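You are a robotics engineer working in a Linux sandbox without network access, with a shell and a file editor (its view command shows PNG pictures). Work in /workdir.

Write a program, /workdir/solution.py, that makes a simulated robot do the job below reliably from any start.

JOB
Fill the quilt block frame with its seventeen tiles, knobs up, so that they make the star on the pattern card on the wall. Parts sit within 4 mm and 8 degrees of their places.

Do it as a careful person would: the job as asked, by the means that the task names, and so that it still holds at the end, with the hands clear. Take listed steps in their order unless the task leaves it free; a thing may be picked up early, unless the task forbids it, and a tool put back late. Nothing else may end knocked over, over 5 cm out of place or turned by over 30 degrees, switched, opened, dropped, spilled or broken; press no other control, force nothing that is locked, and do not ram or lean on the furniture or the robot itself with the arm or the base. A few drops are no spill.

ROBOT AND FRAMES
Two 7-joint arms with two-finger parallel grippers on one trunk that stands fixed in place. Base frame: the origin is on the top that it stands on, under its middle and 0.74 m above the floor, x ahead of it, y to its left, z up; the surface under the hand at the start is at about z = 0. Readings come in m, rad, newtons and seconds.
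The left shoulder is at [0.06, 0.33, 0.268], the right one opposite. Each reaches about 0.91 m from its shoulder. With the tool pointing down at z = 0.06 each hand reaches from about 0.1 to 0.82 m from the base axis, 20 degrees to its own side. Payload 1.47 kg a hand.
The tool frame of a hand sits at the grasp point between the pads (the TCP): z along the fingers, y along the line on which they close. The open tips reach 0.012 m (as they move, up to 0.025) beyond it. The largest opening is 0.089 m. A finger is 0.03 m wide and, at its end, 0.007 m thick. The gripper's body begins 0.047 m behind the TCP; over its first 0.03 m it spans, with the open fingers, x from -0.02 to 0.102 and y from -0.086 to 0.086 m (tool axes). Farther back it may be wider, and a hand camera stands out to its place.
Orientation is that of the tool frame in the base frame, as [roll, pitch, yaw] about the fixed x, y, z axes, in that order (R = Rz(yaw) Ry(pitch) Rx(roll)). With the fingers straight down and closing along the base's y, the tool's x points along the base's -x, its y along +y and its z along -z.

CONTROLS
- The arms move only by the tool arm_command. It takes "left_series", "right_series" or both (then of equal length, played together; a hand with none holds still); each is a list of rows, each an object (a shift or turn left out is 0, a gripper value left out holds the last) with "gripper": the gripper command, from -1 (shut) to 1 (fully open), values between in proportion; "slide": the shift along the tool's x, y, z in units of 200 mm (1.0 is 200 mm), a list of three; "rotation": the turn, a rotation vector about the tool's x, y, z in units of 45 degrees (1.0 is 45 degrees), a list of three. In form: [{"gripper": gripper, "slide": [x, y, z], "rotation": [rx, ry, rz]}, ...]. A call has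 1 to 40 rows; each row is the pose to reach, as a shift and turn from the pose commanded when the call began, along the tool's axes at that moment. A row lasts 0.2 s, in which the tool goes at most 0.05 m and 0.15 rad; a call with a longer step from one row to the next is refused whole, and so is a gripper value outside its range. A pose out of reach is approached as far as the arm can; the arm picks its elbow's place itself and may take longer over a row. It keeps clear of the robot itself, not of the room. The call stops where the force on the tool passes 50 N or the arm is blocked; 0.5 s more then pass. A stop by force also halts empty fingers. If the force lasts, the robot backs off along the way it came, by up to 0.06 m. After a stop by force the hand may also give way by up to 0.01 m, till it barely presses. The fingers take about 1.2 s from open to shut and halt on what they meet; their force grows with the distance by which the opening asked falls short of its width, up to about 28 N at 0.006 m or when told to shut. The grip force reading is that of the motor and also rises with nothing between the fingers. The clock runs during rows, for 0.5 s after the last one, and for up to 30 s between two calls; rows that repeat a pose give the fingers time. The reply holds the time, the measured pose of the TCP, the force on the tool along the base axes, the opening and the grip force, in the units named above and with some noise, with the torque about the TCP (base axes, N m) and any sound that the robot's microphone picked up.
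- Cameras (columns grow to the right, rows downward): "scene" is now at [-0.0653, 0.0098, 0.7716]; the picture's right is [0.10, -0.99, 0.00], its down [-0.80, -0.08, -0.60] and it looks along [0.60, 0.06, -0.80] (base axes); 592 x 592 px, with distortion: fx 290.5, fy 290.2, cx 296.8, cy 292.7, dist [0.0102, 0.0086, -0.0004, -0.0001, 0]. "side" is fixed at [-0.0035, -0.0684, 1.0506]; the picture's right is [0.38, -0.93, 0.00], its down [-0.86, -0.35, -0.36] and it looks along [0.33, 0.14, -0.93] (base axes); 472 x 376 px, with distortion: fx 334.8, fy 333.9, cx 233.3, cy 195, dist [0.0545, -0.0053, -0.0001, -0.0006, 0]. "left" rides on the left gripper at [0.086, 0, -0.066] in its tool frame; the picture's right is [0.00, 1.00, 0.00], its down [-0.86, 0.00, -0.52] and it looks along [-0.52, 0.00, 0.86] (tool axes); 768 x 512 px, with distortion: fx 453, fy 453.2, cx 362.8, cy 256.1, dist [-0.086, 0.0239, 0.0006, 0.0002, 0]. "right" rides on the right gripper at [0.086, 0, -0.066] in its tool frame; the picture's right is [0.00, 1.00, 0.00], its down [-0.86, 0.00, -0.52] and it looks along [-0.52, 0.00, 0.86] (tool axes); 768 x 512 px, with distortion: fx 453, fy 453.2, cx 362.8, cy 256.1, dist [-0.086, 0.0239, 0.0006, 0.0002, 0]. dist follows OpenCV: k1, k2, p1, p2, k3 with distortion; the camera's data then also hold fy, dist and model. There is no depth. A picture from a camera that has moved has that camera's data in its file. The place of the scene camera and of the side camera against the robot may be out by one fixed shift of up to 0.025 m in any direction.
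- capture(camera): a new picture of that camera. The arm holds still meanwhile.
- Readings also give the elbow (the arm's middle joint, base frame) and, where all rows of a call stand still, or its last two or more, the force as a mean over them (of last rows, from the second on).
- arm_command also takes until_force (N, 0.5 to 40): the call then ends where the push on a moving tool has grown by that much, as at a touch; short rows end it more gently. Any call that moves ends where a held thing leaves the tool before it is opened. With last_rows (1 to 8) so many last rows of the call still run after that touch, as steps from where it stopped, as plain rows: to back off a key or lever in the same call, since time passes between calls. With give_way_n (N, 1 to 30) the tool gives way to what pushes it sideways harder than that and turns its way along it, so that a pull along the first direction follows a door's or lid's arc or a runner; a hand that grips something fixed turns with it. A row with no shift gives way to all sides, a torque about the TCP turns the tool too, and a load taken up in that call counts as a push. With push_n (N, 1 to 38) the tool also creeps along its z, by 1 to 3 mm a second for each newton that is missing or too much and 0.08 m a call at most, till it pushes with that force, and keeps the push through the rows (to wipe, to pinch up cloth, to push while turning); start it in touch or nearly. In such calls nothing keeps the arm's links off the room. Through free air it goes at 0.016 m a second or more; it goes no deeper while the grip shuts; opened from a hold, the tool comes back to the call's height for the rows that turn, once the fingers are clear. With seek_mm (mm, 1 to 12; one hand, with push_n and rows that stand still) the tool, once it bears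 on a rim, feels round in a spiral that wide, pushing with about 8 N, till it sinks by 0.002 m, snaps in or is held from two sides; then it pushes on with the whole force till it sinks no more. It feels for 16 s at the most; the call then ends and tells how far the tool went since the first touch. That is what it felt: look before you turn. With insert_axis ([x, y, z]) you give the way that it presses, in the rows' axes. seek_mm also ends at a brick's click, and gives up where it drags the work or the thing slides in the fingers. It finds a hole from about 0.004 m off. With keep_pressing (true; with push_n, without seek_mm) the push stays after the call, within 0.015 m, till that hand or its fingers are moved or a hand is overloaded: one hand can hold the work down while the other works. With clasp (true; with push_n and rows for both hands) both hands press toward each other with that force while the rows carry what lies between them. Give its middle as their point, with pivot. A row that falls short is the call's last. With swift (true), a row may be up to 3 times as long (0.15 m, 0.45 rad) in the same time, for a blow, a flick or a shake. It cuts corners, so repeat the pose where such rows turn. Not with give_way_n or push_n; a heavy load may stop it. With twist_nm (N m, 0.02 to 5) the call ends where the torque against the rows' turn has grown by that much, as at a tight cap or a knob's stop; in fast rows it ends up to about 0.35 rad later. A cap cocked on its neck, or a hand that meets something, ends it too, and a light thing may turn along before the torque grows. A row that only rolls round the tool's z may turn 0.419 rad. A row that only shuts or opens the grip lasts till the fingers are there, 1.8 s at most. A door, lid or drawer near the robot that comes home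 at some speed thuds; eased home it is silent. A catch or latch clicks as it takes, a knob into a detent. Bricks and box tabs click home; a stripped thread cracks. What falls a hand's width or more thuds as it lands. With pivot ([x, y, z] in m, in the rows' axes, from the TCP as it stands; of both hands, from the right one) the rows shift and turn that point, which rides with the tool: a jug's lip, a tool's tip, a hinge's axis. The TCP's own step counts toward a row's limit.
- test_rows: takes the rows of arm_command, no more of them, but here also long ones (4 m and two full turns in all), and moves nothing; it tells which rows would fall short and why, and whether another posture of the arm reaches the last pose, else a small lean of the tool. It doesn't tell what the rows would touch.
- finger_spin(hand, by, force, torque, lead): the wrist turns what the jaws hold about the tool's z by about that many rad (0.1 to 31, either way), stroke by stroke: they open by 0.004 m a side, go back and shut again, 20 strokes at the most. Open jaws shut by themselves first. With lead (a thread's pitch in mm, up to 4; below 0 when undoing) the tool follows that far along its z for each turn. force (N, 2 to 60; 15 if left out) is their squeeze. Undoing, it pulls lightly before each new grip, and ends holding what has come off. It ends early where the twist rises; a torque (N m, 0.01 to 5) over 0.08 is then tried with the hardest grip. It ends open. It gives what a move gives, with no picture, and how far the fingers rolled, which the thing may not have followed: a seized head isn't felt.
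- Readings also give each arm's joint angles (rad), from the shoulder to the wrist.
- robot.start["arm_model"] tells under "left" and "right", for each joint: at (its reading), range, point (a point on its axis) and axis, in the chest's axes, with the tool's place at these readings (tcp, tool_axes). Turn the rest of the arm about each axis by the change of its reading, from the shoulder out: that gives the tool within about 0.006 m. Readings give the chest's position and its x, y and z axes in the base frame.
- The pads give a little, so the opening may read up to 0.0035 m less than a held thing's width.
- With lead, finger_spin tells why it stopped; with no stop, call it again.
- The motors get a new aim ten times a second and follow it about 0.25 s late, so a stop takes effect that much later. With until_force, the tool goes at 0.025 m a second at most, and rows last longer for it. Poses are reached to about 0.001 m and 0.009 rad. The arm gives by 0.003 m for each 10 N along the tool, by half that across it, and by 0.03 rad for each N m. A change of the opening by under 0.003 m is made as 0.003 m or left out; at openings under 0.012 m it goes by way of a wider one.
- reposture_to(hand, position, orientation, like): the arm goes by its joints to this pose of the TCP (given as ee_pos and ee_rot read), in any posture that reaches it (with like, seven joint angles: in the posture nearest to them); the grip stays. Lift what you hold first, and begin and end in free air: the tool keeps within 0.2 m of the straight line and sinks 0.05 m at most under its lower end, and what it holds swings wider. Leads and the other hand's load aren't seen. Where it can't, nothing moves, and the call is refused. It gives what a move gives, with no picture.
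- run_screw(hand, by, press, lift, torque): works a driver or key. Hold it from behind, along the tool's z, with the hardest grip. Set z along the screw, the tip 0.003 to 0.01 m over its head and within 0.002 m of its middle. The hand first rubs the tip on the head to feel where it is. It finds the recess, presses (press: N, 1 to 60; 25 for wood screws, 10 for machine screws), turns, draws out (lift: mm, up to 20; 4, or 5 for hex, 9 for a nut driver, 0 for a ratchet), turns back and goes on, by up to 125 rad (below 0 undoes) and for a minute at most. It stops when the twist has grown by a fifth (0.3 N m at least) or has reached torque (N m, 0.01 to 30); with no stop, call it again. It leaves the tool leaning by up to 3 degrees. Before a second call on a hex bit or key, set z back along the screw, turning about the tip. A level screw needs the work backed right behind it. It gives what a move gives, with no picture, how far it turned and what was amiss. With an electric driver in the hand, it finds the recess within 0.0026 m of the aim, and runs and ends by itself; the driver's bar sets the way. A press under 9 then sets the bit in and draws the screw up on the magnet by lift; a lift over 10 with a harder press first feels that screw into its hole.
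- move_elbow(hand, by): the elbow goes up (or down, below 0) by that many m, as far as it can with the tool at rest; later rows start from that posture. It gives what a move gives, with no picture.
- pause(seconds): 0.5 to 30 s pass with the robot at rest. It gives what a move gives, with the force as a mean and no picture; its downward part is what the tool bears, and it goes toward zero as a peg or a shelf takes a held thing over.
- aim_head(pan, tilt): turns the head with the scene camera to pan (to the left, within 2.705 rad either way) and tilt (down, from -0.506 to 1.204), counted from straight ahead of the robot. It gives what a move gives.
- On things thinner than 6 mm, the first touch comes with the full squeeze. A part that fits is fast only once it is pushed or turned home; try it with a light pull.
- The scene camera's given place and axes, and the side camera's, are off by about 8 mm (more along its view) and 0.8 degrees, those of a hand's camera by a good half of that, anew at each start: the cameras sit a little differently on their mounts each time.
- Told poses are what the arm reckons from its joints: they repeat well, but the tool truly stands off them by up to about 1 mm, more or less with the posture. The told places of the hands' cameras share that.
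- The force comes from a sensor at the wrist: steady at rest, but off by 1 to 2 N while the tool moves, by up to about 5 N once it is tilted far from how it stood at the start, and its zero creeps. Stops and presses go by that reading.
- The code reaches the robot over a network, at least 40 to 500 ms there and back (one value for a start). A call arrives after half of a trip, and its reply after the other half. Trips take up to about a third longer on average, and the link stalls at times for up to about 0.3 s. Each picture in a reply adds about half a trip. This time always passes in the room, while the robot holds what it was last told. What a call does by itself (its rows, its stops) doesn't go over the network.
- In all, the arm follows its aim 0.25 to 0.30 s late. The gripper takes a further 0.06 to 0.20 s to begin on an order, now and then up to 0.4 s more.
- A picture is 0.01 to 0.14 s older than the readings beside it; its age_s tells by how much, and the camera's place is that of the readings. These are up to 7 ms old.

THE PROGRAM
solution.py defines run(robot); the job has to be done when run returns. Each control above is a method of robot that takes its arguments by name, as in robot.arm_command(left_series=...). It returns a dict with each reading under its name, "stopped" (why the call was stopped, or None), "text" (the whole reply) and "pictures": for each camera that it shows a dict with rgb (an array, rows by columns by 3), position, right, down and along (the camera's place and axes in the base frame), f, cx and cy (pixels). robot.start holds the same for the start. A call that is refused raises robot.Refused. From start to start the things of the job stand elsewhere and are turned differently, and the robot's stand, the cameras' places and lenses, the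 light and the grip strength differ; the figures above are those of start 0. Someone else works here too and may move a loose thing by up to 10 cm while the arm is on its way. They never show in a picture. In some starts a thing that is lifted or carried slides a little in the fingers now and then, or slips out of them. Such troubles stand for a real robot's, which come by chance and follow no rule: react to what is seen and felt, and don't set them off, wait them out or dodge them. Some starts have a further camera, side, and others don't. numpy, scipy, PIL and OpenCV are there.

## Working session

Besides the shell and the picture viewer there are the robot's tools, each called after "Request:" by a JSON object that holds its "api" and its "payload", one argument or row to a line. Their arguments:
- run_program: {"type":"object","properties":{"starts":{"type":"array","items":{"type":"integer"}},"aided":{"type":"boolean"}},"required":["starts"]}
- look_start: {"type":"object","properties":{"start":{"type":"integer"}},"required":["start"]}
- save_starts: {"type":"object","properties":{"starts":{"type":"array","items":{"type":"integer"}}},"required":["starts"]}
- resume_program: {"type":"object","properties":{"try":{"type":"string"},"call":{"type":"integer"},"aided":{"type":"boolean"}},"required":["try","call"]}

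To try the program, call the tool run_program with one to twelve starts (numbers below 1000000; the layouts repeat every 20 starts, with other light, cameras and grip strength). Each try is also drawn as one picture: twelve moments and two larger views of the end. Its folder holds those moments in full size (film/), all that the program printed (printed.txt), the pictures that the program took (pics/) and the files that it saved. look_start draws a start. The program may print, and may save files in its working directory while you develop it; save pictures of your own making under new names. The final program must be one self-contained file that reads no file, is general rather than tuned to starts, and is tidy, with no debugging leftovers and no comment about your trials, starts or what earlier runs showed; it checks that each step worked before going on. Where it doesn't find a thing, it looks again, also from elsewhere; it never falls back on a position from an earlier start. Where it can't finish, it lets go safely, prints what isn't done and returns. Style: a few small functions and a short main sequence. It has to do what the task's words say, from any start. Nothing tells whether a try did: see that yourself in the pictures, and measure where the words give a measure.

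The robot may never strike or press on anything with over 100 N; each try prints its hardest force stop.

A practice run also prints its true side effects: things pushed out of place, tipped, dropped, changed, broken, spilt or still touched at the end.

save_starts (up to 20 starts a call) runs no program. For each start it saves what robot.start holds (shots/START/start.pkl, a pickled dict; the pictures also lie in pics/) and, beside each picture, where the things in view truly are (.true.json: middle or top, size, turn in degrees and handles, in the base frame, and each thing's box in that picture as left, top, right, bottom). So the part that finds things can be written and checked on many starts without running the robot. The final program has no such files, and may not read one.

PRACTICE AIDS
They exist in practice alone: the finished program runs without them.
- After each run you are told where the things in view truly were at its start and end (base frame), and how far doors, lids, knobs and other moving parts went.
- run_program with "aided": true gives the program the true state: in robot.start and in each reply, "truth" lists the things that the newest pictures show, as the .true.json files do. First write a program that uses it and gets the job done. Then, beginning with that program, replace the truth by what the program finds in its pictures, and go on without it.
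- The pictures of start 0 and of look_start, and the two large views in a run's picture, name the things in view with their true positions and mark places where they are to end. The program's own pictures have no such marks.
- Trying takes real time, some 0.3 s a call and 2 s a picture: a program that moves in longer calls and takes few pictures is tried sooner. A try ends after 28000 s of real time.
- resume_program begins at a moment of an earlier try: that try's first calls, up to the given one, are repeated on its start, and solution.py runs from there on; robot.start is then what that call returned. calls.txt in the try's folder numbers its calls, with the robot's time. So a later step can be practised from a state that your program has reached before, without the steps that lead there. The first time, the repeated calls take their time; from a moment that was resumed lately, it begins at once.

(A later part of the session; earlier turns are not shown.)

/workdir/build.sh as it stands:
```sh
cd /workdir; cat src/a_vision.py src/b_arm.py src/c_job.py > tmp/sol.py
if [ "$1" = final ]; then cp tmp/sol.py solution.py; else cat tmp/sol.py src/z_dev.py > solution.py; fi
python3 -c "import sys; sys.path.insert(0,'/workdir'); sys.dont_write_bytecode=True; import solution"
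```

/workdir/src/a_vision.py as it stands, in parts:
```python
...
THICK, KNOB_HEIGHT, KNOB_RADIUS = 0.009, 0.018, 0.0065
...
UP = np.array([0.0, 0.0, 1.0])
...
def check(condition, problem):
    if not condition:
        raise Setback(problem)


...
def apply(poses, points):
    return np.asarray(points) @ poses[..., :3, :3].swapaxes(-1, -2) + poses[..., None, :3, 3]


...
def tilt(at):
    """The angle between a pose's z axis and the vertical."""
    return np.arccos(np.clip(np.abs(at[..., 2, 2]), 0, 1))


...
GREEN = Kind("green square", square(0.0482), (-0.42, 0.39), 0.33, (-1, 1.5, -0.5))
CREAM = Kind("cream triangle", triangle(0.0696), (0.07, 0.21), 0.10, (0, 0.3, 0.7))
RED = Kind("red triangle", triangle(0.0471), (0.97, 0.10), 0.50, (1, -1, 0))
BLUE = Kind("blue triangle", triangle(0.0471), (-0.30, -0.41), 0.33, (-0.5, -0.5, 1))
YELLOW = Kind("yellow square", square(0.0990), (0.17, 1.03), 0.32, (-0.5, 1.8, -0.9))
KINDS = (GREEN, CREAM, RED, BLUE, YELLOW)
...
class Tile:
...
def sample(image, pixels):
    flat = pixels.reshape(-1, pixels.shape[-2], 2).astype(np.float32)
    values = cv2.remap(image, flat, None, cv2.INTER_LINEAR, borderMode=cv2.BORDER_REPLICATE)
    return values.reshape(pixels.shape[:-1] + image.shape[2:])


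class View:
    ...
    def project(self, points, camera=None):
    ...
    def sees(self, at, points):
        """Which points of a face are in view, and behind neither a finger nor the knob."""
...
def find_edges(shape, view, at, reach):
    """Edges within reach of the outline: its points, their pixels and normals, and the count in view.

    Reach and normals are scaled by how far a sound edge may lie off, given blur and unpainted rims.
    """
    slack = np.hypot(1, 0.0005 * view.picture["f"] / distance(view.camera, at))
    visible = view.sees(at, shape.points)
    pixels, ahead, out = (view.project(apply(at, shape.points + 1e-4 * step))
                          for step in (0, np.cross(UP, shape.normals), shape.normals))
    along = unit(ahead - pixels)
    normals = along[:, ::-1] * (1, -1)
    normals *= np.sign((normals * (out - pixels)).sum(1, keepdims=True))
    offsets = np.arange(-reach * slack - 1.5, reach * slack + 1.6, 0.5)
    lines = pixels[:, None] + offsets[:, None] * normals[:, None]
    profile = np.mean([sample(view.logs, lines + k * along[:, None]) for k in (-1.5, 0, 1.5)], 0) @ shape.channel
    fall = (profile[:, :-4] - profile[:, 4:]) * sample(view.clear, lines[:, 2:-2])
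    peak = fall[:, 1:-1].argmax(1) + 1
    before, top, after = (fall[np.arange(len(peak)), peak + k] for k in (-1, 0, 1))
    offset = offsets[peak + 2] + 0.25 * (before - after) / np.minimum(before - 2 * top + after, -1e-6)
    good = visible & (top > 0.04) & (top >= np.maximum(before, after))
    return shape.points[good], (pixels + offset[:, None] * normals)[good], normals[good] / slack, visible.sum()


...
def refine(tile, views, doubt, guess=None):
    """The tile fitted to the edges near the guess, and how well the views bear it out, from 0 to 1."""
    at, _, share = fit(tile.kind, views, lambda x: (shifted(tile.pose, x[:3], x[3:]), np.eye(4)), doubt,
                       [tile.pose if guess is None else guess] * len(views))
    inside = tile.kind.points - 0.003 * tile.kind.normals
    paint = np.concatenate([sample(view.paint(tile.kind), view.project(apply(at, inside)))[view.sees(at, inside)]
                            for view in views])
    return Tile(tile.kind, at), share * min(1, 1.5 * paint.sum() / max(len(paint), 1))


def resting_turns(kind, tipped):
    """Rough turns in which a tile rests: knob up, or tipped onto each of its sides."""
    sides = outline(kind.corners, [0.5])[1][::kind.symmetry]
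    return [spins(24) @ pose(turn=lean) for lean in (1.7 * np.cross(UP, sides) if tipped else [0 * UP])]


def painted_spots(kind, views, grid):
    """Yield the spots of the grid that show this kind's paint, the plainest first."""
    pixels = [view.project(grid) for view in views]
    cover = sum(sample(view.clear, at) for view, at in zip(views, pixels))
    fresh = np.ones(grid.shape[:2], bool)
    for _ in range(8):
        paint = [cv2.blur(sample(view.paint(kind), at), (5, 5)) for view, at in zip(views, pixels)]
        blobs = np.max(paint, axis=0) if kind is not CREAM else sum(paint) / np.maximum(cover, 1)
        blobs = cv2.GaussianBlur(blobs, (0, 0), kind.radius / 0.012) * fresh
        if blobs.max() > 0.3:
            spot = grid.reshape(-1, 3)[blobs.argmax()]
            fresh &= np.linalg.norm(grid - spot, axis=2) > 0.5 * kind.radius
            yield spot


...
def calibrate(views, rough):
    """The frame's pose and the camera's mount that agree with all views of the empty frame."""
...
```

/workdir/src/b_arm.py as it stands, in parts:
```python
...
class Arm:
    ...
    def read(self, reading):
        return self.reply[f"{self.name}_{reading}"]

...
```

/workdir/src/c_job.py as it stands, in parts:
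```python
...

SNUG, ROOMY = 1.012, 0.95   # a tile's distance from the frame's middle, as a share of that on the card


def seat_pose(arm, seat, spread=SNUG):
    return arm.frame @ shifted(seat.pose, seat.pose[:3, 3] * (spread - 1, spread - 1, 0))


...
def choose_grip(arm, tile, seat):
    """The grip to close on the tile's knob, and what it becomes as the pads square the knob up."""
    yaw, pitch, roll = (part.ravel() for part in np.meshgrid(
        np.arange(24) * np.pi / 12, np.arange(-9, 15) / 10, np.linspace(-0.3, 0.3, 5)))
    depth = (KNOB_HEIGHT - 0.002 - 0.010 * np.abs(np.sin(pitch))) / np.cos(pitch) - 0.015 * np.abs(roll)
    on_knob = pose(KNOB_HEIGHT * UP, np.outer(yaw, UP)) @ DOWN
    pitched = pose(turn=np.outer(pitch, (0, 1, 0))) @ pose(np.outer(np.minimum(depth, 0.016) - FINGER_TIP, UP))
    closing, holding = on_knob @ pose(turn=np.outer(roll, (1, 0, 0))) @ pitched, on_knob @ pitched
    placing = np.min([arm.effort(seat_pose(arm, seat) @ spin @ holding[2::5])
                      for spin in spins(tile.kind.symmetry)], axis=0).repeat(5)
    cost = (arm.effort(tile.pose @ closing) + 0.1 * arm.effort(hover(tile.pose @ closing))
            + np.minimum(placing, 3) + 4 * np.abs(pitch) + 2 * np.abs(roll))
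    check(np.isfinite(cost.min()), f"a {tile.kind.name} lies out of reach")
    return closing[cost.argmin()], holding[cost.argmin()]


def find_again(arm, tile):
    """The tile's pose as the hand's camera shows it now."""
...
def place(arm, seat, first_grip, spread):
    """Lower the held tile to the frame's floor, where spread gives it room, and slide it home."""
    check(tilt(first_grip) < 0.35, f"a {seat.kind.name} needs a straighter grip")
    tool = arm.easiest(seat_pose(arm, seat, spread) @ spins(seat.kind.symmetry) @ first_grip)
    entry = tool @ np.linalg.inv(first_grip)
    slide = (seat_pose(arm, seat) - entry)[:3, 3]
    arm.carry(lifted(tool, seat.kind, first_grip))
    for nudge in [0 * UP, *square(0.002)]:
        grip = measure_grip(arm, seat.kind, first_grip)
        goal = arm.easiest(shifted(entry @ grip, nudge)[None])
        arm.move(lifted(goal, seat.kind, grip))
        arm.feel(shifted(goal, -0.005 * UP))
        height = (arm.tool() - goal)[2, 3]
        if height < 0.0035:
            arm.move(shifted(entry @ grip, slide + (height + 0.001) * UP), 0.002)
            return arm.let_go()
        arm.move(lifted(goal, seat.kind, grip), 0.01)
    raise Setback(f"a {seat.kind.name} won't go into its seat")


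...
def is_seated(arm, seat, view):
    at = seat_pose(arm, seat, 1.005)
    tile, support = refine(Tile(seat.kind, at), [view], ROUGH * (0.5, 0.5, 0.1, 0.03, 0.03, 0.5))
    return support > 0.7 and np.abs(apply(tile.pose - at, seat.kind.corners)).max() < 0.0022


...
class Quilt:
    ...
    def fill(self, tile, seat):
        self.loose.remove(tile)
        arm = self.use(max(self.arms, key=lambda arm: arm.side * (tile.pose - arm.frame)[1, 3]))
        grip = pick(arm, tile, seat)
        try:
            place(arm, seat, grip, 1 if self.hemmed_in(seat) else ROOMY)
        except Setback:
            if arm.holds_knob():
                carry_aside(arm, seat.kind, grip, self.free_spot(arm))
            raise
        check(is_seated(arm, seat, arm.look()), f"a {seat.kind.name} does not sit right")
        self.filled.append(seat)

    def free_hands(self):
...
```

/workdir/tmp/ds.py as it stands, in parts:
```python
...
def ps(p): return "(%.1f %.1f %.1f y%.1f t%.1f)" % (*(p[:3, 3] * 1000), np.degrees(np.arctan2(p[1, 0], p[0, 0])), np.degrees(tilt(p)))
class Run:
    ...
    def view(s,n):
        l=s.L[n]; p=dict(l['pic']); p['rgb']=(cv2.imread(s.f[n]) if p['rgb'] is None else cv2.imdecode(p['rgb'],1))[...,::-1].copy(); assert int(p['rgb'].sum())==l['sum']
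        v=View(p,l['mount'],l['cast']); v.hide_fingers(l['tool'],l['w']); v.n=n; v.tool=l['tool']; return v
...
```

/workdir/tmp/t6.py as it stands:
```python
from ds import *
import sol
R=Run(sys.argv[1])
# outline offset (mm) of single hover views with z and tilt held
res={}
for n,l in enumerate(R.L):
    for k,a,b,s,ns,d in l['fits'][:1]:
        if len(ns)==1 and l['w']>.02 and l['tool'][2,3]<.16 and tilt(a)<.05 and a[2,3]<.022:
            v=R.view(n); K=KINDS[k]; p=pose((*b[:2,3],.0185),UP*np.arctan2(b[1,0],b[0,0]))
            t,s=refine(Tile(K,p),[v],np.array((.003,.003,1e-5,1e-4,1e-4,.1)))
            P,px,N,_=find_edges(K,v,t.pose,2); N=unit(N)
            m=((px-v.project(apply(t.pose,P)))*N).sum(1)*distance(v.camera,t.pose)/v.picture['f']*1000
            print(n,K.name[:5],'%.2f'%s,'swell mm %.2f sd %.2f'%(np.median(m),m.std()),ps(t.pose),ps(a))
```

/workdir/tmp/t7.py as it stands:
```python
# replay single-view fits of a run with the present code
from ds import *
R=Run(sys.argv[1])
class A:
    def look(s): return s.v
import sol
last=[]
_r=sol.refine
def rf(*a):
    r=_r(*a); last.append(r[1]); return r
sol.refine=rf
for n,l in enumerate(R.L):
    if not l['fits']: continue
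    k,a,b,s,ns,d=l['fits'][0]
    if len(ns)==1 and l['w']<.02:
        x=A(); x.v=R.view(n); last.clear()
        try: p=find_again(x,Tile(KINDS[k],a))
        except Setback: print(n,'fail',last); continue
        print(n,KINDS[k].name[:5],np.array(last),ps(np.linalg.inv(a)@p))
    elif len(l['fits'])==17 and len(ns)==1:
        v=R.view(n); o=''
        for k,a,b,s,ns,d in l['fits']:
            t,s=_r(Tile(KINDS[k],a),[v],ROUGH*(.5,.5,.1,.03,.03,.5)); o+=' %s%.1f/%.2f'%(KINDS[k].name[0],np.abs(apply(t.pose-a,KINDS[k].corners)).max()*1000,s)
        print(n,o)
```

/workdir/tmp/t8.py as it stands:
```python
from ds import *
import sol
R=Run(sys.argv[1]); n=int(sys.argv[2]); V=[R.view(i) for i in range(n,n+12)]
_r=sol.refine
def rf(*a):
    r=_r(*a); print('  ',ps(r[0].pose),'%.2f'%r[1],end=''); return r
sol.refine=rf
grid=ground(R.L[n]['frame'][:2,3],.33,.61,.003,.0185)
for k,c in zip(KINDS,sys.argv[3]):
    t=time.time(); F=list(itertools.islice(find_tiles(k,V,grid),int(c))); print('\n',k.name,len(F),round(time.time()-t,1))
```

View /workdir/tmp/m0.png

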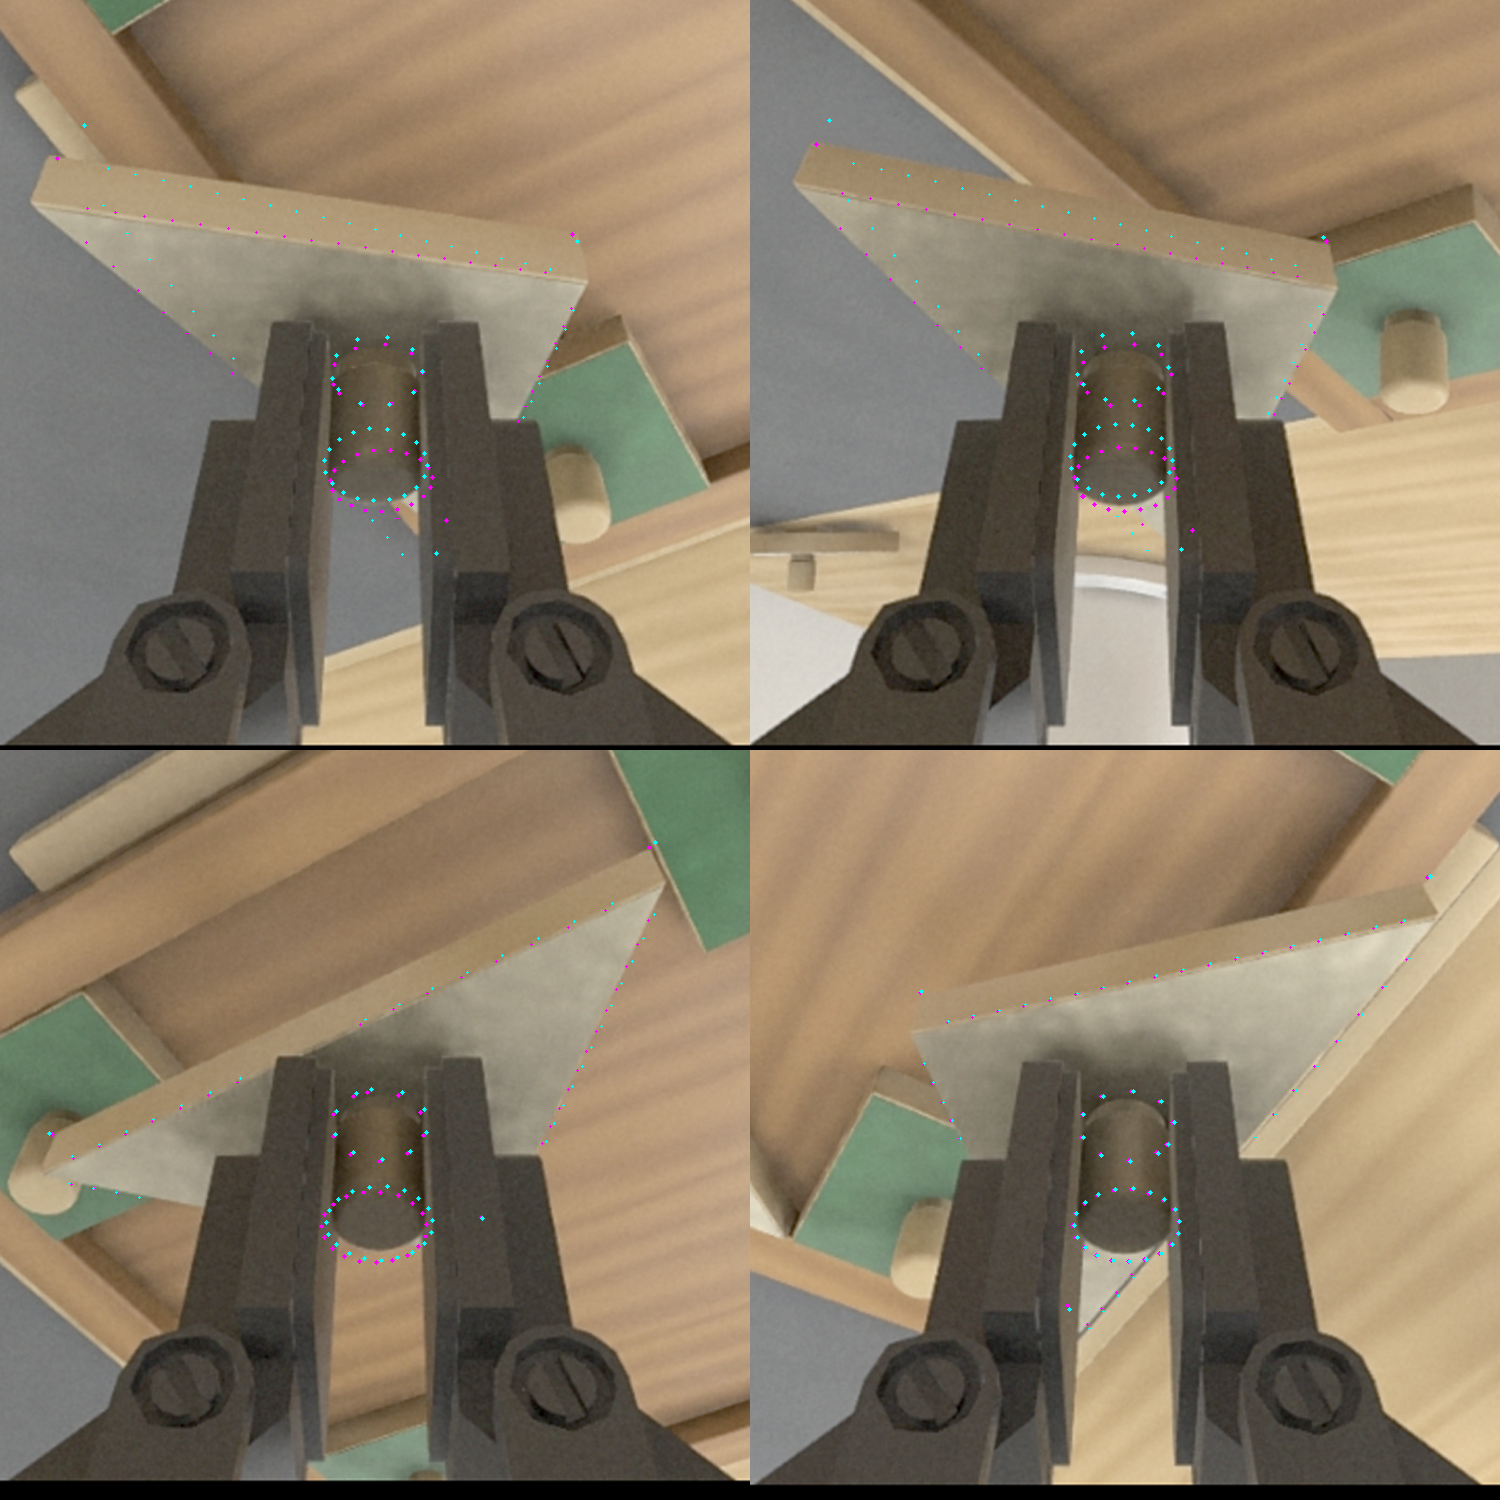

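```bash
cd /workdir && python3 - <<'E'
s=open('src/a_vision.py').read()
s=s.replace('''    fall = (profile[:, :-4]''','''    profile = np.maximum(profile, profile.max(axis=1, keepdims=True) - 0.55)   # the first fall counts
    fall = (profile[:, :-4]''')
a=s.index("    inside = tile.kind.points - 0.003"); b=s.index("def resting_turns")
s=s[:a]+'''    inside = tile.kind.points - 0.003 * tile.kind.normals
    knob = np.outer(np.linspace(0.3, 1, len(inside)), KNOB_HEIGHT * UP)
    paint = np.concatenate([((1.5, -1) @ sample(view.paint(tile.kind), view.project(apply(at, [inside, knob]))))
                            [view.sees(at, inside)] for view in views])
    return Tile(tile.kind, at), share * min(1, paint.sum() / max(len(paint), 1))


'''+s[b:]
s=s.replace('''    fresh = np.ones(grid.shape[:2], bool)
    for _ in range(8):''','''    fresh = grid[..., 0] > 0.09   # ahead of the robot's own feet
    for _ in range(14):''')
s=s.replace('''"""Rough turns in which a tile rests: knob up, or tipped onto each of its sides."""''','''"""Rough turns in which a tile rests: knob up and, if tipped, also on each of its sides."""''')
s=s.replace("for lean in (1.7 * np.cross(UP, sides) if tipped else [0 * UP])]","for lean in [0 * UP] + tipped * list(1.7 * np.cross(UP, sides))]")
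open('src/a_vision.py','w').write(s)
s=open('src/c_job.py').read()
s=s.replace("np.minimum(placing, 3) + 4 * np.abs(pitch) + 2 * np.abs(roll))","np.minimum(placing + 3 * (np.abs(pitch) > SLANT), 3) + 2 * np.abs(pitch) + 4 * np.abs(roll))")
s=s.replace("tilt(first_grip) < 0.35","tilt(first_grip) < SLANT").replace("height < 0.0035","height < 0.0045")
s=s.replace("on the card\n\n\n","on the card\nSLANT = 0.55                # the most that the fingers may lean among the knobs in the frame\n\n\n",1)
s=s.replace('''        check(is_seated(arm, seat, arm.look()), f"a {seat.kind.name} does not sit right")
        self.filled.append(seat)
''','''        if is_seated(arm, seat, arm.look()):
            self.filled.append(seat)
        else:
            self.loose.append(Tile(seat.kind, find_again(arm, Tile(seat.kind, seat_pose(arm, seat)))))
''')
open('src/c_job.py','w').write(s)
E
sh build.sh; cd tmp; python3 t6.py 007_start0 | cut -c1-50;  python3 t7.py 007_start0 | grep -vE "\[1.\]"; python3 t8.py 007_start0 12 44441 | cut -c1-700; python3 - <<'E'
from ds import *
R=Run('007_start0')
for a in (0,6):
    f,m,s=calibrate([R.view(i) for i in range(a,a+6)],R.L[a]['frame']); print(ps(f),ps(m),s)
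E
```

```text
24 green 1.00 swell mm -0.00 sd 0.07 (237.8 -190.0
27 green 1.00 swell mm -0.01 sd 0.15 (475.2 -190.6
30 green 1.00 swell mm 0.03 sd 0.12 (219.2 -388.8 
33 green 1.00 swell mm 0.04 sd 0.11 (420.4 -433.6 
36 cream 1.00 swell mm -0.18 sd 0.11 (330.0 215.0 
39 cream 0.67 swell mm -0.14 sd 0.06 (203.4 192.8 
58 cream 0.92 swell mm -0.19 sd 0.04 (319.6 220.6 
61 cream 1.00 swell mm -0.24 sd 0.08 (364.8 353.9 
67 blue  1.00 swell mm -0.09 sd 0.06 (315.1 -185.8
70 blue  1.00 swell mm -0.12 sd 0.09 (506.6 -299.4
73 blue  1.00 swell mm -0.12 sd 0.06 (318.9 -379.8
76 blue  1.00 swell mm -0.09 sd 0.11 (404.2 450.2 
79 red t 1.00 swell mm -0.22 sd 0.06 (405.4 -190.8
82 red t 1.00 swell mm -0.25 sd 0.07 (278.0 -283.8
86 red t 1.00 swell mm -0.19 sd 0.08 (404.8 -350.4
90 red t 1.00 swell mm -0.22 sd 0.06 (518.8 324.7 
106 yello 1.00 swell mm -0.40 sd 0.09 (481.1 192.7
31 green [0.96] (0.4 0.8 -0.2 y-0.9 t1.4)
37 cream [0.9] (-0.5 0.8 -0.4 y0.6 t1.2)
40 cream [0.2  0.94] (0.3 0.3 0.4 y3.0 t7.1)
41 cream [0.7  0.76] (0.7 0.7 -0.1 y1.0 t2.9)
42 cream [0.82] (0.1 0.3 -0.1 y-0.5 t0.5)
43 cream [0.76 0.76] (0.2 -0.1 -0.0 y-0.3 t0.4)
44 cream [0.82] (0.0 0.2 0.1 y-0.9 t0.6)
62 cream [0.88] (-0.1 -0.5 -0.5 y-0.1 t0.6)
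65 cream [0.91] (0.3 -0.3 -0.1 y-1.7 t0.3)
108  g0.2/1.00 g0.6/1.00 g1.0/1.00 g0.6/1.00 c0.1/1.00 c1.3/0.93 c0.5/0.92 c1.3/1.00 b1.0/1.00 b1.0/1.00 b0.9/1.00 b0.3/1.00 r0.8/1.00 r1.4/1.00 r1.4/1.00 r0.3/1.00 y0.7/1.00
125  g0.5/1.00 g0.6/1.00 g0.8/1.00 g0.2/1.00 c0.4/1.00 c1.1/0.50 c0.7/0.77 c1.1/0.90 b0.8/1.00 b1.1/1.00 b1.1/1.00 b0.2/1.00 r0.6/1.00 r0.7/1.00 r0.9/1.00 r0.5/1.00 y0.4/1.00
142  g0.3/1.00 g0.5/1.00 g1.1/1.00 g1.0/1.00 c0.3/1.00 c1.4/0.74 c0.7/0.92 c1.3/1.00 b1.2/1.00 b1.3/1.00 b0.9/1.00 b0.9/1.00 r0.8/1.00 r1.6/1.00 r0.9/1.00 r0.4/1.00 y0.6/1.00
159  g0.1/1.00 g0.6/1.00 g1.0/1.00 g0.7/1.00 c0.1/1.00 c1.3/0.84 c0.6/0.95 c1.0/1.00 b1.2/1.00 b1.0/1.00 b0.7/1.00 b0.6/1.00 r0.7/1.00 r1.4/1.00 r1.4/1.00 r0.3/1.00 y0.5/1.00
176  g0.8/1.00 g0.8/1.00 g0.5/1.00 g0.3/1.00 c0.7/1.00 c1.2/0.50 c0.8/0.81 c0.4/0.92 b0.7/1.00 b1.1/1.00 b1.3/1.00 b0.4/1.00 r0.8/1.00 r0.6/1.00 r1.2/1.00 r0.7/1.00 y0.5/1.00
   (237.7 -190.6 18.2 y89.8 t0.5) 0.99   (475.0 -190.2 19.0 y-90.2 t0.7) 1.00   (420.3 -433.4 18.2 y148.8 t0.6) 1.00   (218.8 -389.1 18.6 y-136.7 t0.6) 1.00
 green square 4 0.6
   (365.2 353.9 18.2 y-106.9 t0.5) 1.00   (202.6 193.2 18.2 y15.1 t0.3) 0.87   (330.1 215.0 19.2 y-0.1 t0.8) 1.00   (178.9 -610.0 10.9 y83.8 t12.6) 0.09   (185.2 435.1 15.4 y171.0 t20.5) 0.99
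 cream triangle 4 0.7
   (405.0 -190.3 18.8 y134.9 t0.3) 0.99   (518.3 324.4 18.3 y-164.6 t1.4) 1.00   (277.8 -283.9 19.0 y6.7 t0.4) 0.99   (405.0 -350.3 18.9 y-44.5 t1.9) 1.00
 red triangle 4 0.6
   (314.9 -185.4 18.9 y44.9 t0.9) 0.97   (318.5 -380.2 18.2 y-44.6 t0.6) 1.00   (506.5 -299.5 18.6 y-26.1 t2.3) 1.00   (403.4 451.0 17.5 y57.5 t2.0) 1.00
 blue triangle 4 0.6
   (481.5 192.5 18.6 y-70.2 t0.5) 1.00
 yellow square 1 0.3
(339.8 -0.4 25.0 y-0.1 t0.0) (2.2 0.7 -5.4 y-0.3 t0.7) 0.9573070607553367
(340.3 -0.3 25.0 y-0.0 t0.0) (3.9 1.4 3.4 y-0.0 t0.4) 0.9676898222940227
```

```bash
cd /workdir && sed -i 's/square(0.0990)/square(0.0982)/; s/triangle(0.0696)/triangle(0.0690)/; s/triangle(0.0471)/triangle(0.0467)/' src/a_vision.py && python3 - <<'E'
s=open('src/a_vision.py').read()
a=s.index("    paint = np.concatenate([((1.5"); b=s.index("    return Tile(tile.kind, at), share")
s=s[:a]+'''    weights = (1.5, 0 if tile.kind is CREAM else -1)   # the bare knob can pass for cream, but for no other paint
    paint = np.concatenate([(weights @ sample(view.paint(tile.kind), view.project(apply(at, [inside, knob]))))
                            [view.sees(at, inside)] for view in views])
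'''+s[b:]
open('src/a_vision.py','w').write(s)
E
sh build.sh; cat > tmp/sum.sh <<'E'
for d in /workdir/runs/$1_start*; do echo "== $(basename $d) $(grep -c PICK $d/out.txt) picks, $(grep END $d/out.txt) $(grep CAL $d/out.txt | awk '{printf "%s %s %s %.2f | ",$3,$4,$6,$13}')"; grep -E "SETBACK|SURVEY|INSPECT|Error" $d/out.txt | sed -E 's/^ *[0-9]+ SURVEY ([0-9]+ \+ [0-9]+).*/[\1]/; s/SETBACK //; s/INSPECT //' | cut -c1-90 | tr '\n' ';'; echo; done
E
```

```text
(no output)
```

Request:
{"api": "run_program", "payload": {
  "starts": [1,2,3,8,13,14]
}}

```text
start 1: the program ran to its end; ended at 888 s after 495 calls; force stops 0; side effects: none; picture: runs/008_start1/film.png
truly, at the start (base frame, m): large square tile middle [0.435, 0.11, 0.023], turned -90.0 degrees; small square tile middle [0.51, -0.3, 0.023], turned -48.0 degrees; large triangle tile middle [0.308, 0.264, 0.023], turned -32.0 degrees; blue triangle tile middle [0.422, 0.283, 0.023], turned 90.0 degrees; red triangle tile middle [0.468, 0.207, 0.023], turned -90.0 degrees; small square tile middle [0.235, -0.29, 0.023], turned -61.0 degrees; large triangle tile middle [0.217, 0.085, 0.023], turned 8.0 degrees; blue triangle tile middle [0.534, -0.412, 0.02], turned 83.0 degrees; red triangle tile middle [0.397, -0.282, 0.023], turned 90.0 degrees; small square tile middle [0.365, -0.542, 0.023], turned -52.0 degrees; large triangle tile middle [0.178, 0.188, 0.015], turned 127.0 degrees; blue triangle tile middle [0.323, -0.277, 0.023], turned 0.0 degrees; red triangle tile middle [0.297, -0.383, 0.023], turned 180.0 degrees; small square tile middle [0.238, -0.477, 0.023], turned 47.0 degrees; large triangle tile middle [0.364, 0.384, 0.019], turned 105.0 degrees; blue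 triangle tile middle [0.24, -0.364, 0.023], turned 0.0 degrees
truly, at the end (base frame, m): large square tile middle [0.34, -0.1, 0.031], turned -90.0 degrees; small square tile middle [0.264, -0.024, 0.031], turned 0.0 degrees; large triangle tile middle [0.241, -0.1, 0.031], turned 135.0 degrees; blue triangle tile middle [0.366, -0.175, 0.031], turned -180.0 degrees; red triangle tile middle [0.264, -0.074, 0.031], turned 180.0 degrees; small square tile middle [0.415, -0.024, 0.031], turned 0.0 degrees; large triangle tile middle [0.44, -0.099, 0.031], turned -45.0 degrees; blue triangle tile middle [0.264, -0.126, 0.031], turned 90.0 degrees; red triangle tile middle [0.416, -0.125, 0.031], turned -1.0 degrees; small square tile middle [0.416, -0.175, 0.031], turned 0.0 degrees; large triangle tile middle [0.341, 0.001, 0.031], turned 45.0 degrees; blue triangle tile middle [0.415, -0.074, 0.031], turned -91.0 degrees; red triangle tile middle [0.366, -0.024, 0.031], turned 90.0 degrees; small square tile middle [0.265, -0.175, 0.031], turned 90.0 degrees; large triangle tile middle [0.341, -0.2, 0.031], turned -135.0 degrees; blue triangle tile middle [0.314, -0.024, 0.031], turned -1.0 degrees
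Looking again: a cream triangle won't go into its seat
Looking again: a cream triangle won't go into its seat
Looking again: a cream triangle lies out of reach
Done: all seventeen tiles sit in the frame as on the card.

start 2: the program ran to its end; ended at 1025 s after 643 calls; force stops 0; side effects: none; picture: runs/008_start2/film.png
truly, at the start (base frame, m): large square tile middle [0.519, 0.262, 0.023], turned -175.0 degrees; small square tile middle [0.525, 0.033, 0.022], turned -90.0 degrees; large triangle tile middle [0.346, 0.265, 0.023], turned -45.0 degrees; blue triangle tile middle [0.474, 0.405, 0.023], turned -4.0 degrees; red triangle tile middle [0.554, 0.372, 0.013], turned -55.0 degrees; small square tile middle [0.385, -0.22, 0.023], turned -90.0 degrees; large triangle tile middle [0.209, 0.26, 0.023], turned 59.0 degrees; blue triangle tile middle [0.473, -0.223, 0.023], turned -90.0 degrees; red triangle tile middle [0.397, -0.132, 0.023], turned 90.0 degrees; small square tile middle [0.488, -0.322, 0.023], turned -143.0 degrees; large triangle tile middle [0.309, 0.4, 0.023], turned 135.0 degrees; blue triangle tile middle [0.311, -0.221, 0.023], turned -140.0 degrees; red triangle tile middle [0.381, -0.401, 0.023], turned 143.0 degrees; small square tile middle [0.216, -0.275, 0.023], turned -92.0 degrees; large triangle tile middle [0.187, 0.42, 0.023], turned 153.0 degrees; blue triangle tile middle [0.208, -0.17, 0.023], turned 99.0 degrees
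truly, at the end (base frame, m): large square tile middle [0.341, 0.05, 0.031], turned 180.0 degrees; small square tile middle [0.415, 0.125, 0.031], turned -90.0 degrees; large triangle tile middle [0.44, 0.05, 0.031], turned -45.0 degrees; blue triangle tile middle [0.366, -0.026, 0.031], turned 180.0 degrees; red triangle tile middle [0.366, 0.125, 0.031], turned 90.0 degrees; small square tile middle [0.264, 0.126, 0.031], turned 0.0 degrees; large triangle tile middle [0.34, 0.15, 0.031], turned 45.0 degrees; blue triangle tile middle [0.266, 0.024, 0.031], turned 90.0 degrees; red triangle tile middle [0.416, 0.024, 0.031], turned -1.0 degrees; small square tile middle [0.415, -0.026, 0.031], turned -90.0 degrees; large triangle tile middle [0.239, 0.049, 0.031], turned 135.0 degrees; blue triangle tile middle [0.314, 0.126, 0.031], turned 1.0 degrees; red triangle tile middle [0.314, -0.027, 0.031], turned -91.0 degrees; small square tile middle [0.264, -0.026, 0.031], turned -90.0 degrees; large triangle tile middle [0.341, -0.051, 0.031], turned -135.0 degrees; blue triangle tile middle [0.415, 0.075, 0.031], turned -90.0 degrees
Looking again: the fingers missed the knob of a blue triangle
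Looking again: a cream triangle won't go into its seat
Looking again: a cream triangle won't go into its seat
Looking again: a cream triangle won't go into its seat
Done: all seventeen tiles sit in the frame as on the card.

start 3: the program ran to its end; ended at 574 s after 330 calls; force stops 0; side effects: none; picture: runs/008_start3/film.png
truly, at the start (base frame, m): large square tile middle [0.435, 0.21, 0.023], turned -90.0 degrees; small square tile middle [0.501, -0.051, 0.023], turned 66.0 degrees; large triangle tile middle [0.346, 0.215, 0.023], turned -45.0 degrees; blue triangle tile middle [0.549, 0.344, 0.013], turned -44.0 degrees; red triangle tile middle [0.446, 0.404, 0.023], turned 162.0 degrees; small square tile middle [0.219, -0.266, 0.023], turned 174.0 degrees; large triangle tile middle [0.225, 0.19, 0.023], turned 147.0 degrees; blue triangle tile middle [0.435, -0.247, 0.023], turned -178.0 degrees; red triangle tile middle [0.34, -0.177, 0.023], turned 119.0 degrees; small square tile middle [0.215, -0.365, 0.023], turned 125.0 degrees; large triangle tile middle [0.351, 0.399, 0.023], turned 70.0 degrees; blue triangle tile middle [0.464, -0.438, 0.023], turned -48.0 degrees; red triangle tile middle [0.297, -0.283, 0.023], turned 180.0 degrees; small square tile middle [0.489, -0.348, 0.023], turned 178.0 degrees; large triangle tile middle [0.194, 0.372, 0.023], turned 91.0 degrees; blue triangle tile middle [0.231, -0.171, 0.023], turned 46.0 degrees
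truly, at the end (base frame, m): large square tile middle [0.34, 0.0, 0.031], turned -90.0 degrees; small square tile middle [0.415, 0.075, 0.031], turned 90.0 degrees; large triangle tile middle [0.44, 0.001, 0.031], turned -45.0 degrees; blue triangle tile middle [0.265, -0.026, 0.031], turned 90.0 degrees; red triangle tile middle [0.264, 0.026, 0.031], turned -180.0 degrees; small square tile middle [0.264, 0.075, 0.031], turned -180.0 degrees; large triangle tile middle [0.34, 0.1, 0.031], turned 45.0 degrees; blue triangle tile middle [0.314, 0.075, 0.031], turned 0.0 degrees; red triangle tile middle [0.415, -0.025, 0.031], turned -1.0 degrees; small square tile middle [0.415, -0.076, 0.031], turned -180.0 degrees; large triangle tile middle [0.239, 0.0, 0.031], turned 135.0 degrees; blue triangle tile middle [0.366, -0.076, 0.031], turned -179.0 degrees; red triangle tile middle [0.365, 0.075, 0.031], turned 90.0 degrees; small square tile middle [0.264, -0.076, 0.031], turned -90.0 degrees; large triangle tile middle [0.341, -0.101, 0.031], turned -135.0 degrees; blue triangle tile middle [0.416, 0.026, 0.031], turned -90.0 degrees
Done: all seventeen tiles sit in the frame as on the card.

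start 8: the program ran to its end; ended at 608 s after 330 calls; force stops 0; side effects: none; picture: runs/008_start8/film.png
truly, at the start (base frame, m): large square tile middle [0.435, 0.21, 0.023], turned -90.0 degrees; small square tile middle [0.51, -0.059, 0.023], turned -80.0 degrees; large triangle tile middle [0.346, 0.215, 0.023], turned -45.0 degrees; blue triangle tile middle [0.393, 0.447, 0.023], turned -128.0 degrees; red triangle tile middle [0.35, 0.372, 0.023], turned -173.0 degrees; small square tile middle [0.317, -0.182, 0.023], turned -171.0 degrees; large triangle tile middle [0.239, 0.189, 0.023], turned -111.0 degrees; blue triangle tile middle [0.473, -0.273, 0.023], turned -90.0 degrees; red triangle tile middle [0.501, -0.136, 0.023], turned 103.0 degrees; small square tile middle [0.22, -0.184, 0.023], turned 13.0 degrees; large triangle tile middle [0.269, 0.451, 0.023], turned 5.0 degrees; blue triangle tile middle [0.52, -0.348, 0.023], turned 11.0 degrees; red triangle tile middle [0.377, -0.315, 0.023], turned -96.0 degrees; small square tile middle [0.26, -0.35, 0.023], turned 92.0 degrees; large triangle tile middle [0.176, 0.329, 0.019], turned 89.0 degrees; blue triangle tile middle [0.206, -0.27, 0.023], turned 28.0 degrees
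truly, at the end (base frame, m): large square tile middle [0.339, 0.0, 0.031], turned -91.0 degrees; small square tile middle [0.415, 0.076, 0.031], turned -90.0 degrees; large triangle tile middle [0.44, 0.0, 0.031], turned -45.0 degrees; blue triangle tile middle [0.366, -0.076, 0.031], turned 180.0 degrees; red triangle tile middle [0.265, 0.025, 0.031], turned 179.0 degrees; small square tile middle [0.264, 0.076, 0.031], turned 180.0 degrees; large triangle tile middle [0.341, 0.1, 0.031], turned 45.0 degrees; blue triangle tile middle [0.416, 0.025, 0.031], turned -90.0 degrees; red triangle tile middle [0.416, -0.026, 0.031], turned -1.0 degrees; small square tile middle [0.264, -0.075, 0.031], turned 0.0 degrees; large triangle tile middle [0.341, -0.1, 0.031], turned -135.0 degrees; blue triangle tile middle [0.264, -0.026, 0.031], turned 90.0 degrees; red triangle tile middle [0.366, 0.075, 0.031], turned 90.0 degrees; small square tile middle [0.415, -0.076, 0.031], turned 90.0 degrees; large triangle tile middle [0.24, 0.0, 0.031], turned 135.0 degrees; blue triangle tile middle [0.313, 0.076, 0.031], turned 0.0 degrees
Done: all seventeen tiles sit in the frame as on the card.

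start 13: the program ran to its end; ended at 909 s after 582 calls; force stops 0; side effects: none; picture: runs/008_start13/film.png
truly, at the start (base frame, m): large square tile middle [0.435, 0.21, 0.023], turned -90.0 degrees; small square tile middle [0.475, -0.19, 0.023], turned -90.0 degrees; large triangle tile middle [0.346, 0.215, 0.023], turned -45.0 degrees; blue triangle tile middle [0.384, 0.448, 0.023], turned -169.0 degrees; red triangle tile middle [0.55, 0.265, 0.0], turned -83.0 degrees; small square tile middle [0.228, -0.358, 0.023], turned -34.0 degrees; large triangle tile middle [0.224, 0.229, 0.023], turned 18.0 degrees; blue triangle tile middle [0.452, -0.262, 0.023], turned 30.0 degrees; red triangle tile middle [0.397, -0.182, 0.023], turned 90.0 degrees; small square tile middle [0.185, -0.173, 0.02], turned -27.0 degrees; large triangle tile middle [0.309, 0.35, 0.023], turned 135.0 degrees; blue triangle tile middle [0.316, -0.182, 0.023], turned -150.0 degrees; red triangle tile middle [0.297, -0.283, 0.023], turned 180.0 degrees; small square tile middle [0.415, -0.448, 0.023], turned -15.0 degrees; large triangle tile middle [0.177, 0.364, 0.019], turned 176.0 degrees; blue triangle tile middle [0.488, -0.359, 0.023], turned 42.0 degrees
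truly, at the end (base frame, m): large square tile middle [0.34, 0.0, 0.031], turned -90.0 degrees; small square tile middle [0.265, 0.075, 0.031], turned 0.0 degrees; large triangle tile middle [0.44, 0.0, 0.031], turned -45.0 degrees; blue triangle tile middle [0.365, -0.075, 0.031], turned 178.0 degrees; red triangle tile middle [0.55, 0.265, 0.0], turned -83.0 degrees; small square tile middle [0.264, -0.076, 0.031], turned 0.0 degrees; large triangle tile middle [0.34, 0.1, 0.031], turned 45.0 degrees; blue triangle tile middle [0.314, 0.075, 0.031], turned 1.0 degrees; red triangle tile middle [0.416, -0.026, 0.031], turned -1.0 degrees; small square tile middle [0.416, 0.075, 0.031], turned 0.0 degrees; large triangle tile middle [0.24, -0.001, 0.031], turned 135.0 degrees; blue triangle tile middle [0.416, 0.026, 0.031], turned -90.0 degrees; red triangle tile middle [0.365, 0.076, 0.031], turned 90.0 degrees; small square tile middle [0.416, -0.076, 0.031], turned 0.0 degrees; large triangle tile middle [0.34, -0.1, 0.031], turned -135.0 degrees; blue triangle tile middle [0.265, -0.026, 0.031], turned 90.0 degrees
Looking again: the right arm fell short: stopped in row 13 (right hand): the held thing left the tool; the commanded pose is now the measured one
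Looking again: no loose red triangle is in view
Looking again: no loose red triangle is in view
Looking again: no loose red triangle is in view
Looking again: no loose red triangle is in view
Looking again: no loose red triangle is in view
Looking again: no loose red triangle is in view
Looking again: no loose red triangle is in view
Not done: these tiles are not in their places: red triangle.

start 14: the program ran to its end; ended at 330 s after 224 calls; force stops 0; side effects: none; picture: runs/008_start14/film.png
truly, at the start (base frame, m): large square tile middle [0.385, 0.11, 0.023], turned -90.0 degrees; small square tile middle [0.425, -0.29, 0.023], turned -90.0 degrees; large triangle tile middle [0.296, 0.115, 0.023], turned -45.0 degrees; blue triangle tile middle [0.453, 0.279, 0.023], turned -41.0 degrees; red triangle tile middle [0.322, 0.361, 0.023], turned 48.0 degrees; small square tile middle [0.243, -0.53, 0.023], turned 88.0 degrees; large triangle tile middle [0.159, 0.113, 0.023], turned -173.0 degrees; blue triangle tile middle [0.423, -0.373, 0.023], turned -90.0 degrees; red triangle tile middle [0.347, -0.282, 0.023], turned 90.0 degrees; small square tile middle [0.164, -0.295, 0.023], turned -91.0 degrees; large triangle tile middle [0.259, 0.25, 0.023], turned 135.0 degrees; blue triangle tile middle [0.158, -0.477, 0.023], turned -118.0 degrees; red triangle tile middle [0.216, -0.37, 0.023], turned 8.0 degrees; small square tile middle [0.265, -0.46, 0.023], turned -90.0 degrees; large triangle tile middle [0.148, 0.216, 0.022], turned -16.0 degrees; blue triangle tile middle [0.438, -0.48, 0.023], turned -167.0 degrees
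truly, at the end (base frame, m): large square tile middle [0.385, 0.11, 0.023], turned -90.0 degrees; small square tile middle [0.425, -0.29, 0.023], turned -90.0 degrees; large triangle tile middle [0.296, 0.115, 0.023], turned -45.0 degrees; blue triangle tile middle [0.453, 0.279, 0.023], turned -41.0 degrees; red triangle tile middle [0.322, 0.361, 0.023], turned 48.0 degrees; small square tile middle [0.243, -0.53, 0.023], turned 88.0 degrees; large triangle tile middle [0.159, 0.113, 0.023], turned -173.0 degrees; blue triangle tile middle [0.423, -0.373, 0.023], turned -90.0 degrees; red triangle tile middle [0.347, -0.282, 0.023], turned 90.0 degrees; small square tile middle [0.164, -0.295, 0.023], turned -91.0 degrees; large triangle tile middle [0.259, 0.25, 0.023], turned 135.0 degrees; blue triangle tile middle [0.158, -0.477, 0.023], turned -118.0 degrees; red triangle tile middle [0.216, -0.37, 0.023], turned 8.0 degrees; small square tile middle [0.265, -0.46, 0.023], turned -90.0 degrees; large triangle tile middle [0.148, 0.216, 0.022], turned -16.0 degrees; blue triangle tile middle [0.438, -0.48, 0.023], turned -167.0 degrees
Looking again: the left arm can't reach there safely
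Looking again: the left arm can't reach there safely
Looking again: the left arm can't reach there safely
Looking again: the left arm can't reach there safely
Looking again: the left arm can't reach there safely
Looking again: the left arm can't reach there safely
Looking again: the left arm can't reach there safely
Looking again: the left arm can't reach there safely
Looking again: the left arm can't reach there safely
Looking again: the left arm can't reach there safely
Looking again: the left arm can't reach there safely
Looking again: the left arm can't reach there safely
Looking again: the left arm can't reach there safely
Looking again: the left arm can't reach there safely
Not done: these tiles are not in their places: green square, green square, green square, green square, cream triangle, cream triangle, cream triangle, cream triangle, blue triangle, blue triangle, blue triangle, blue triangle, red triangle, red triangle, red triangle, red triangle, yellow square.
```

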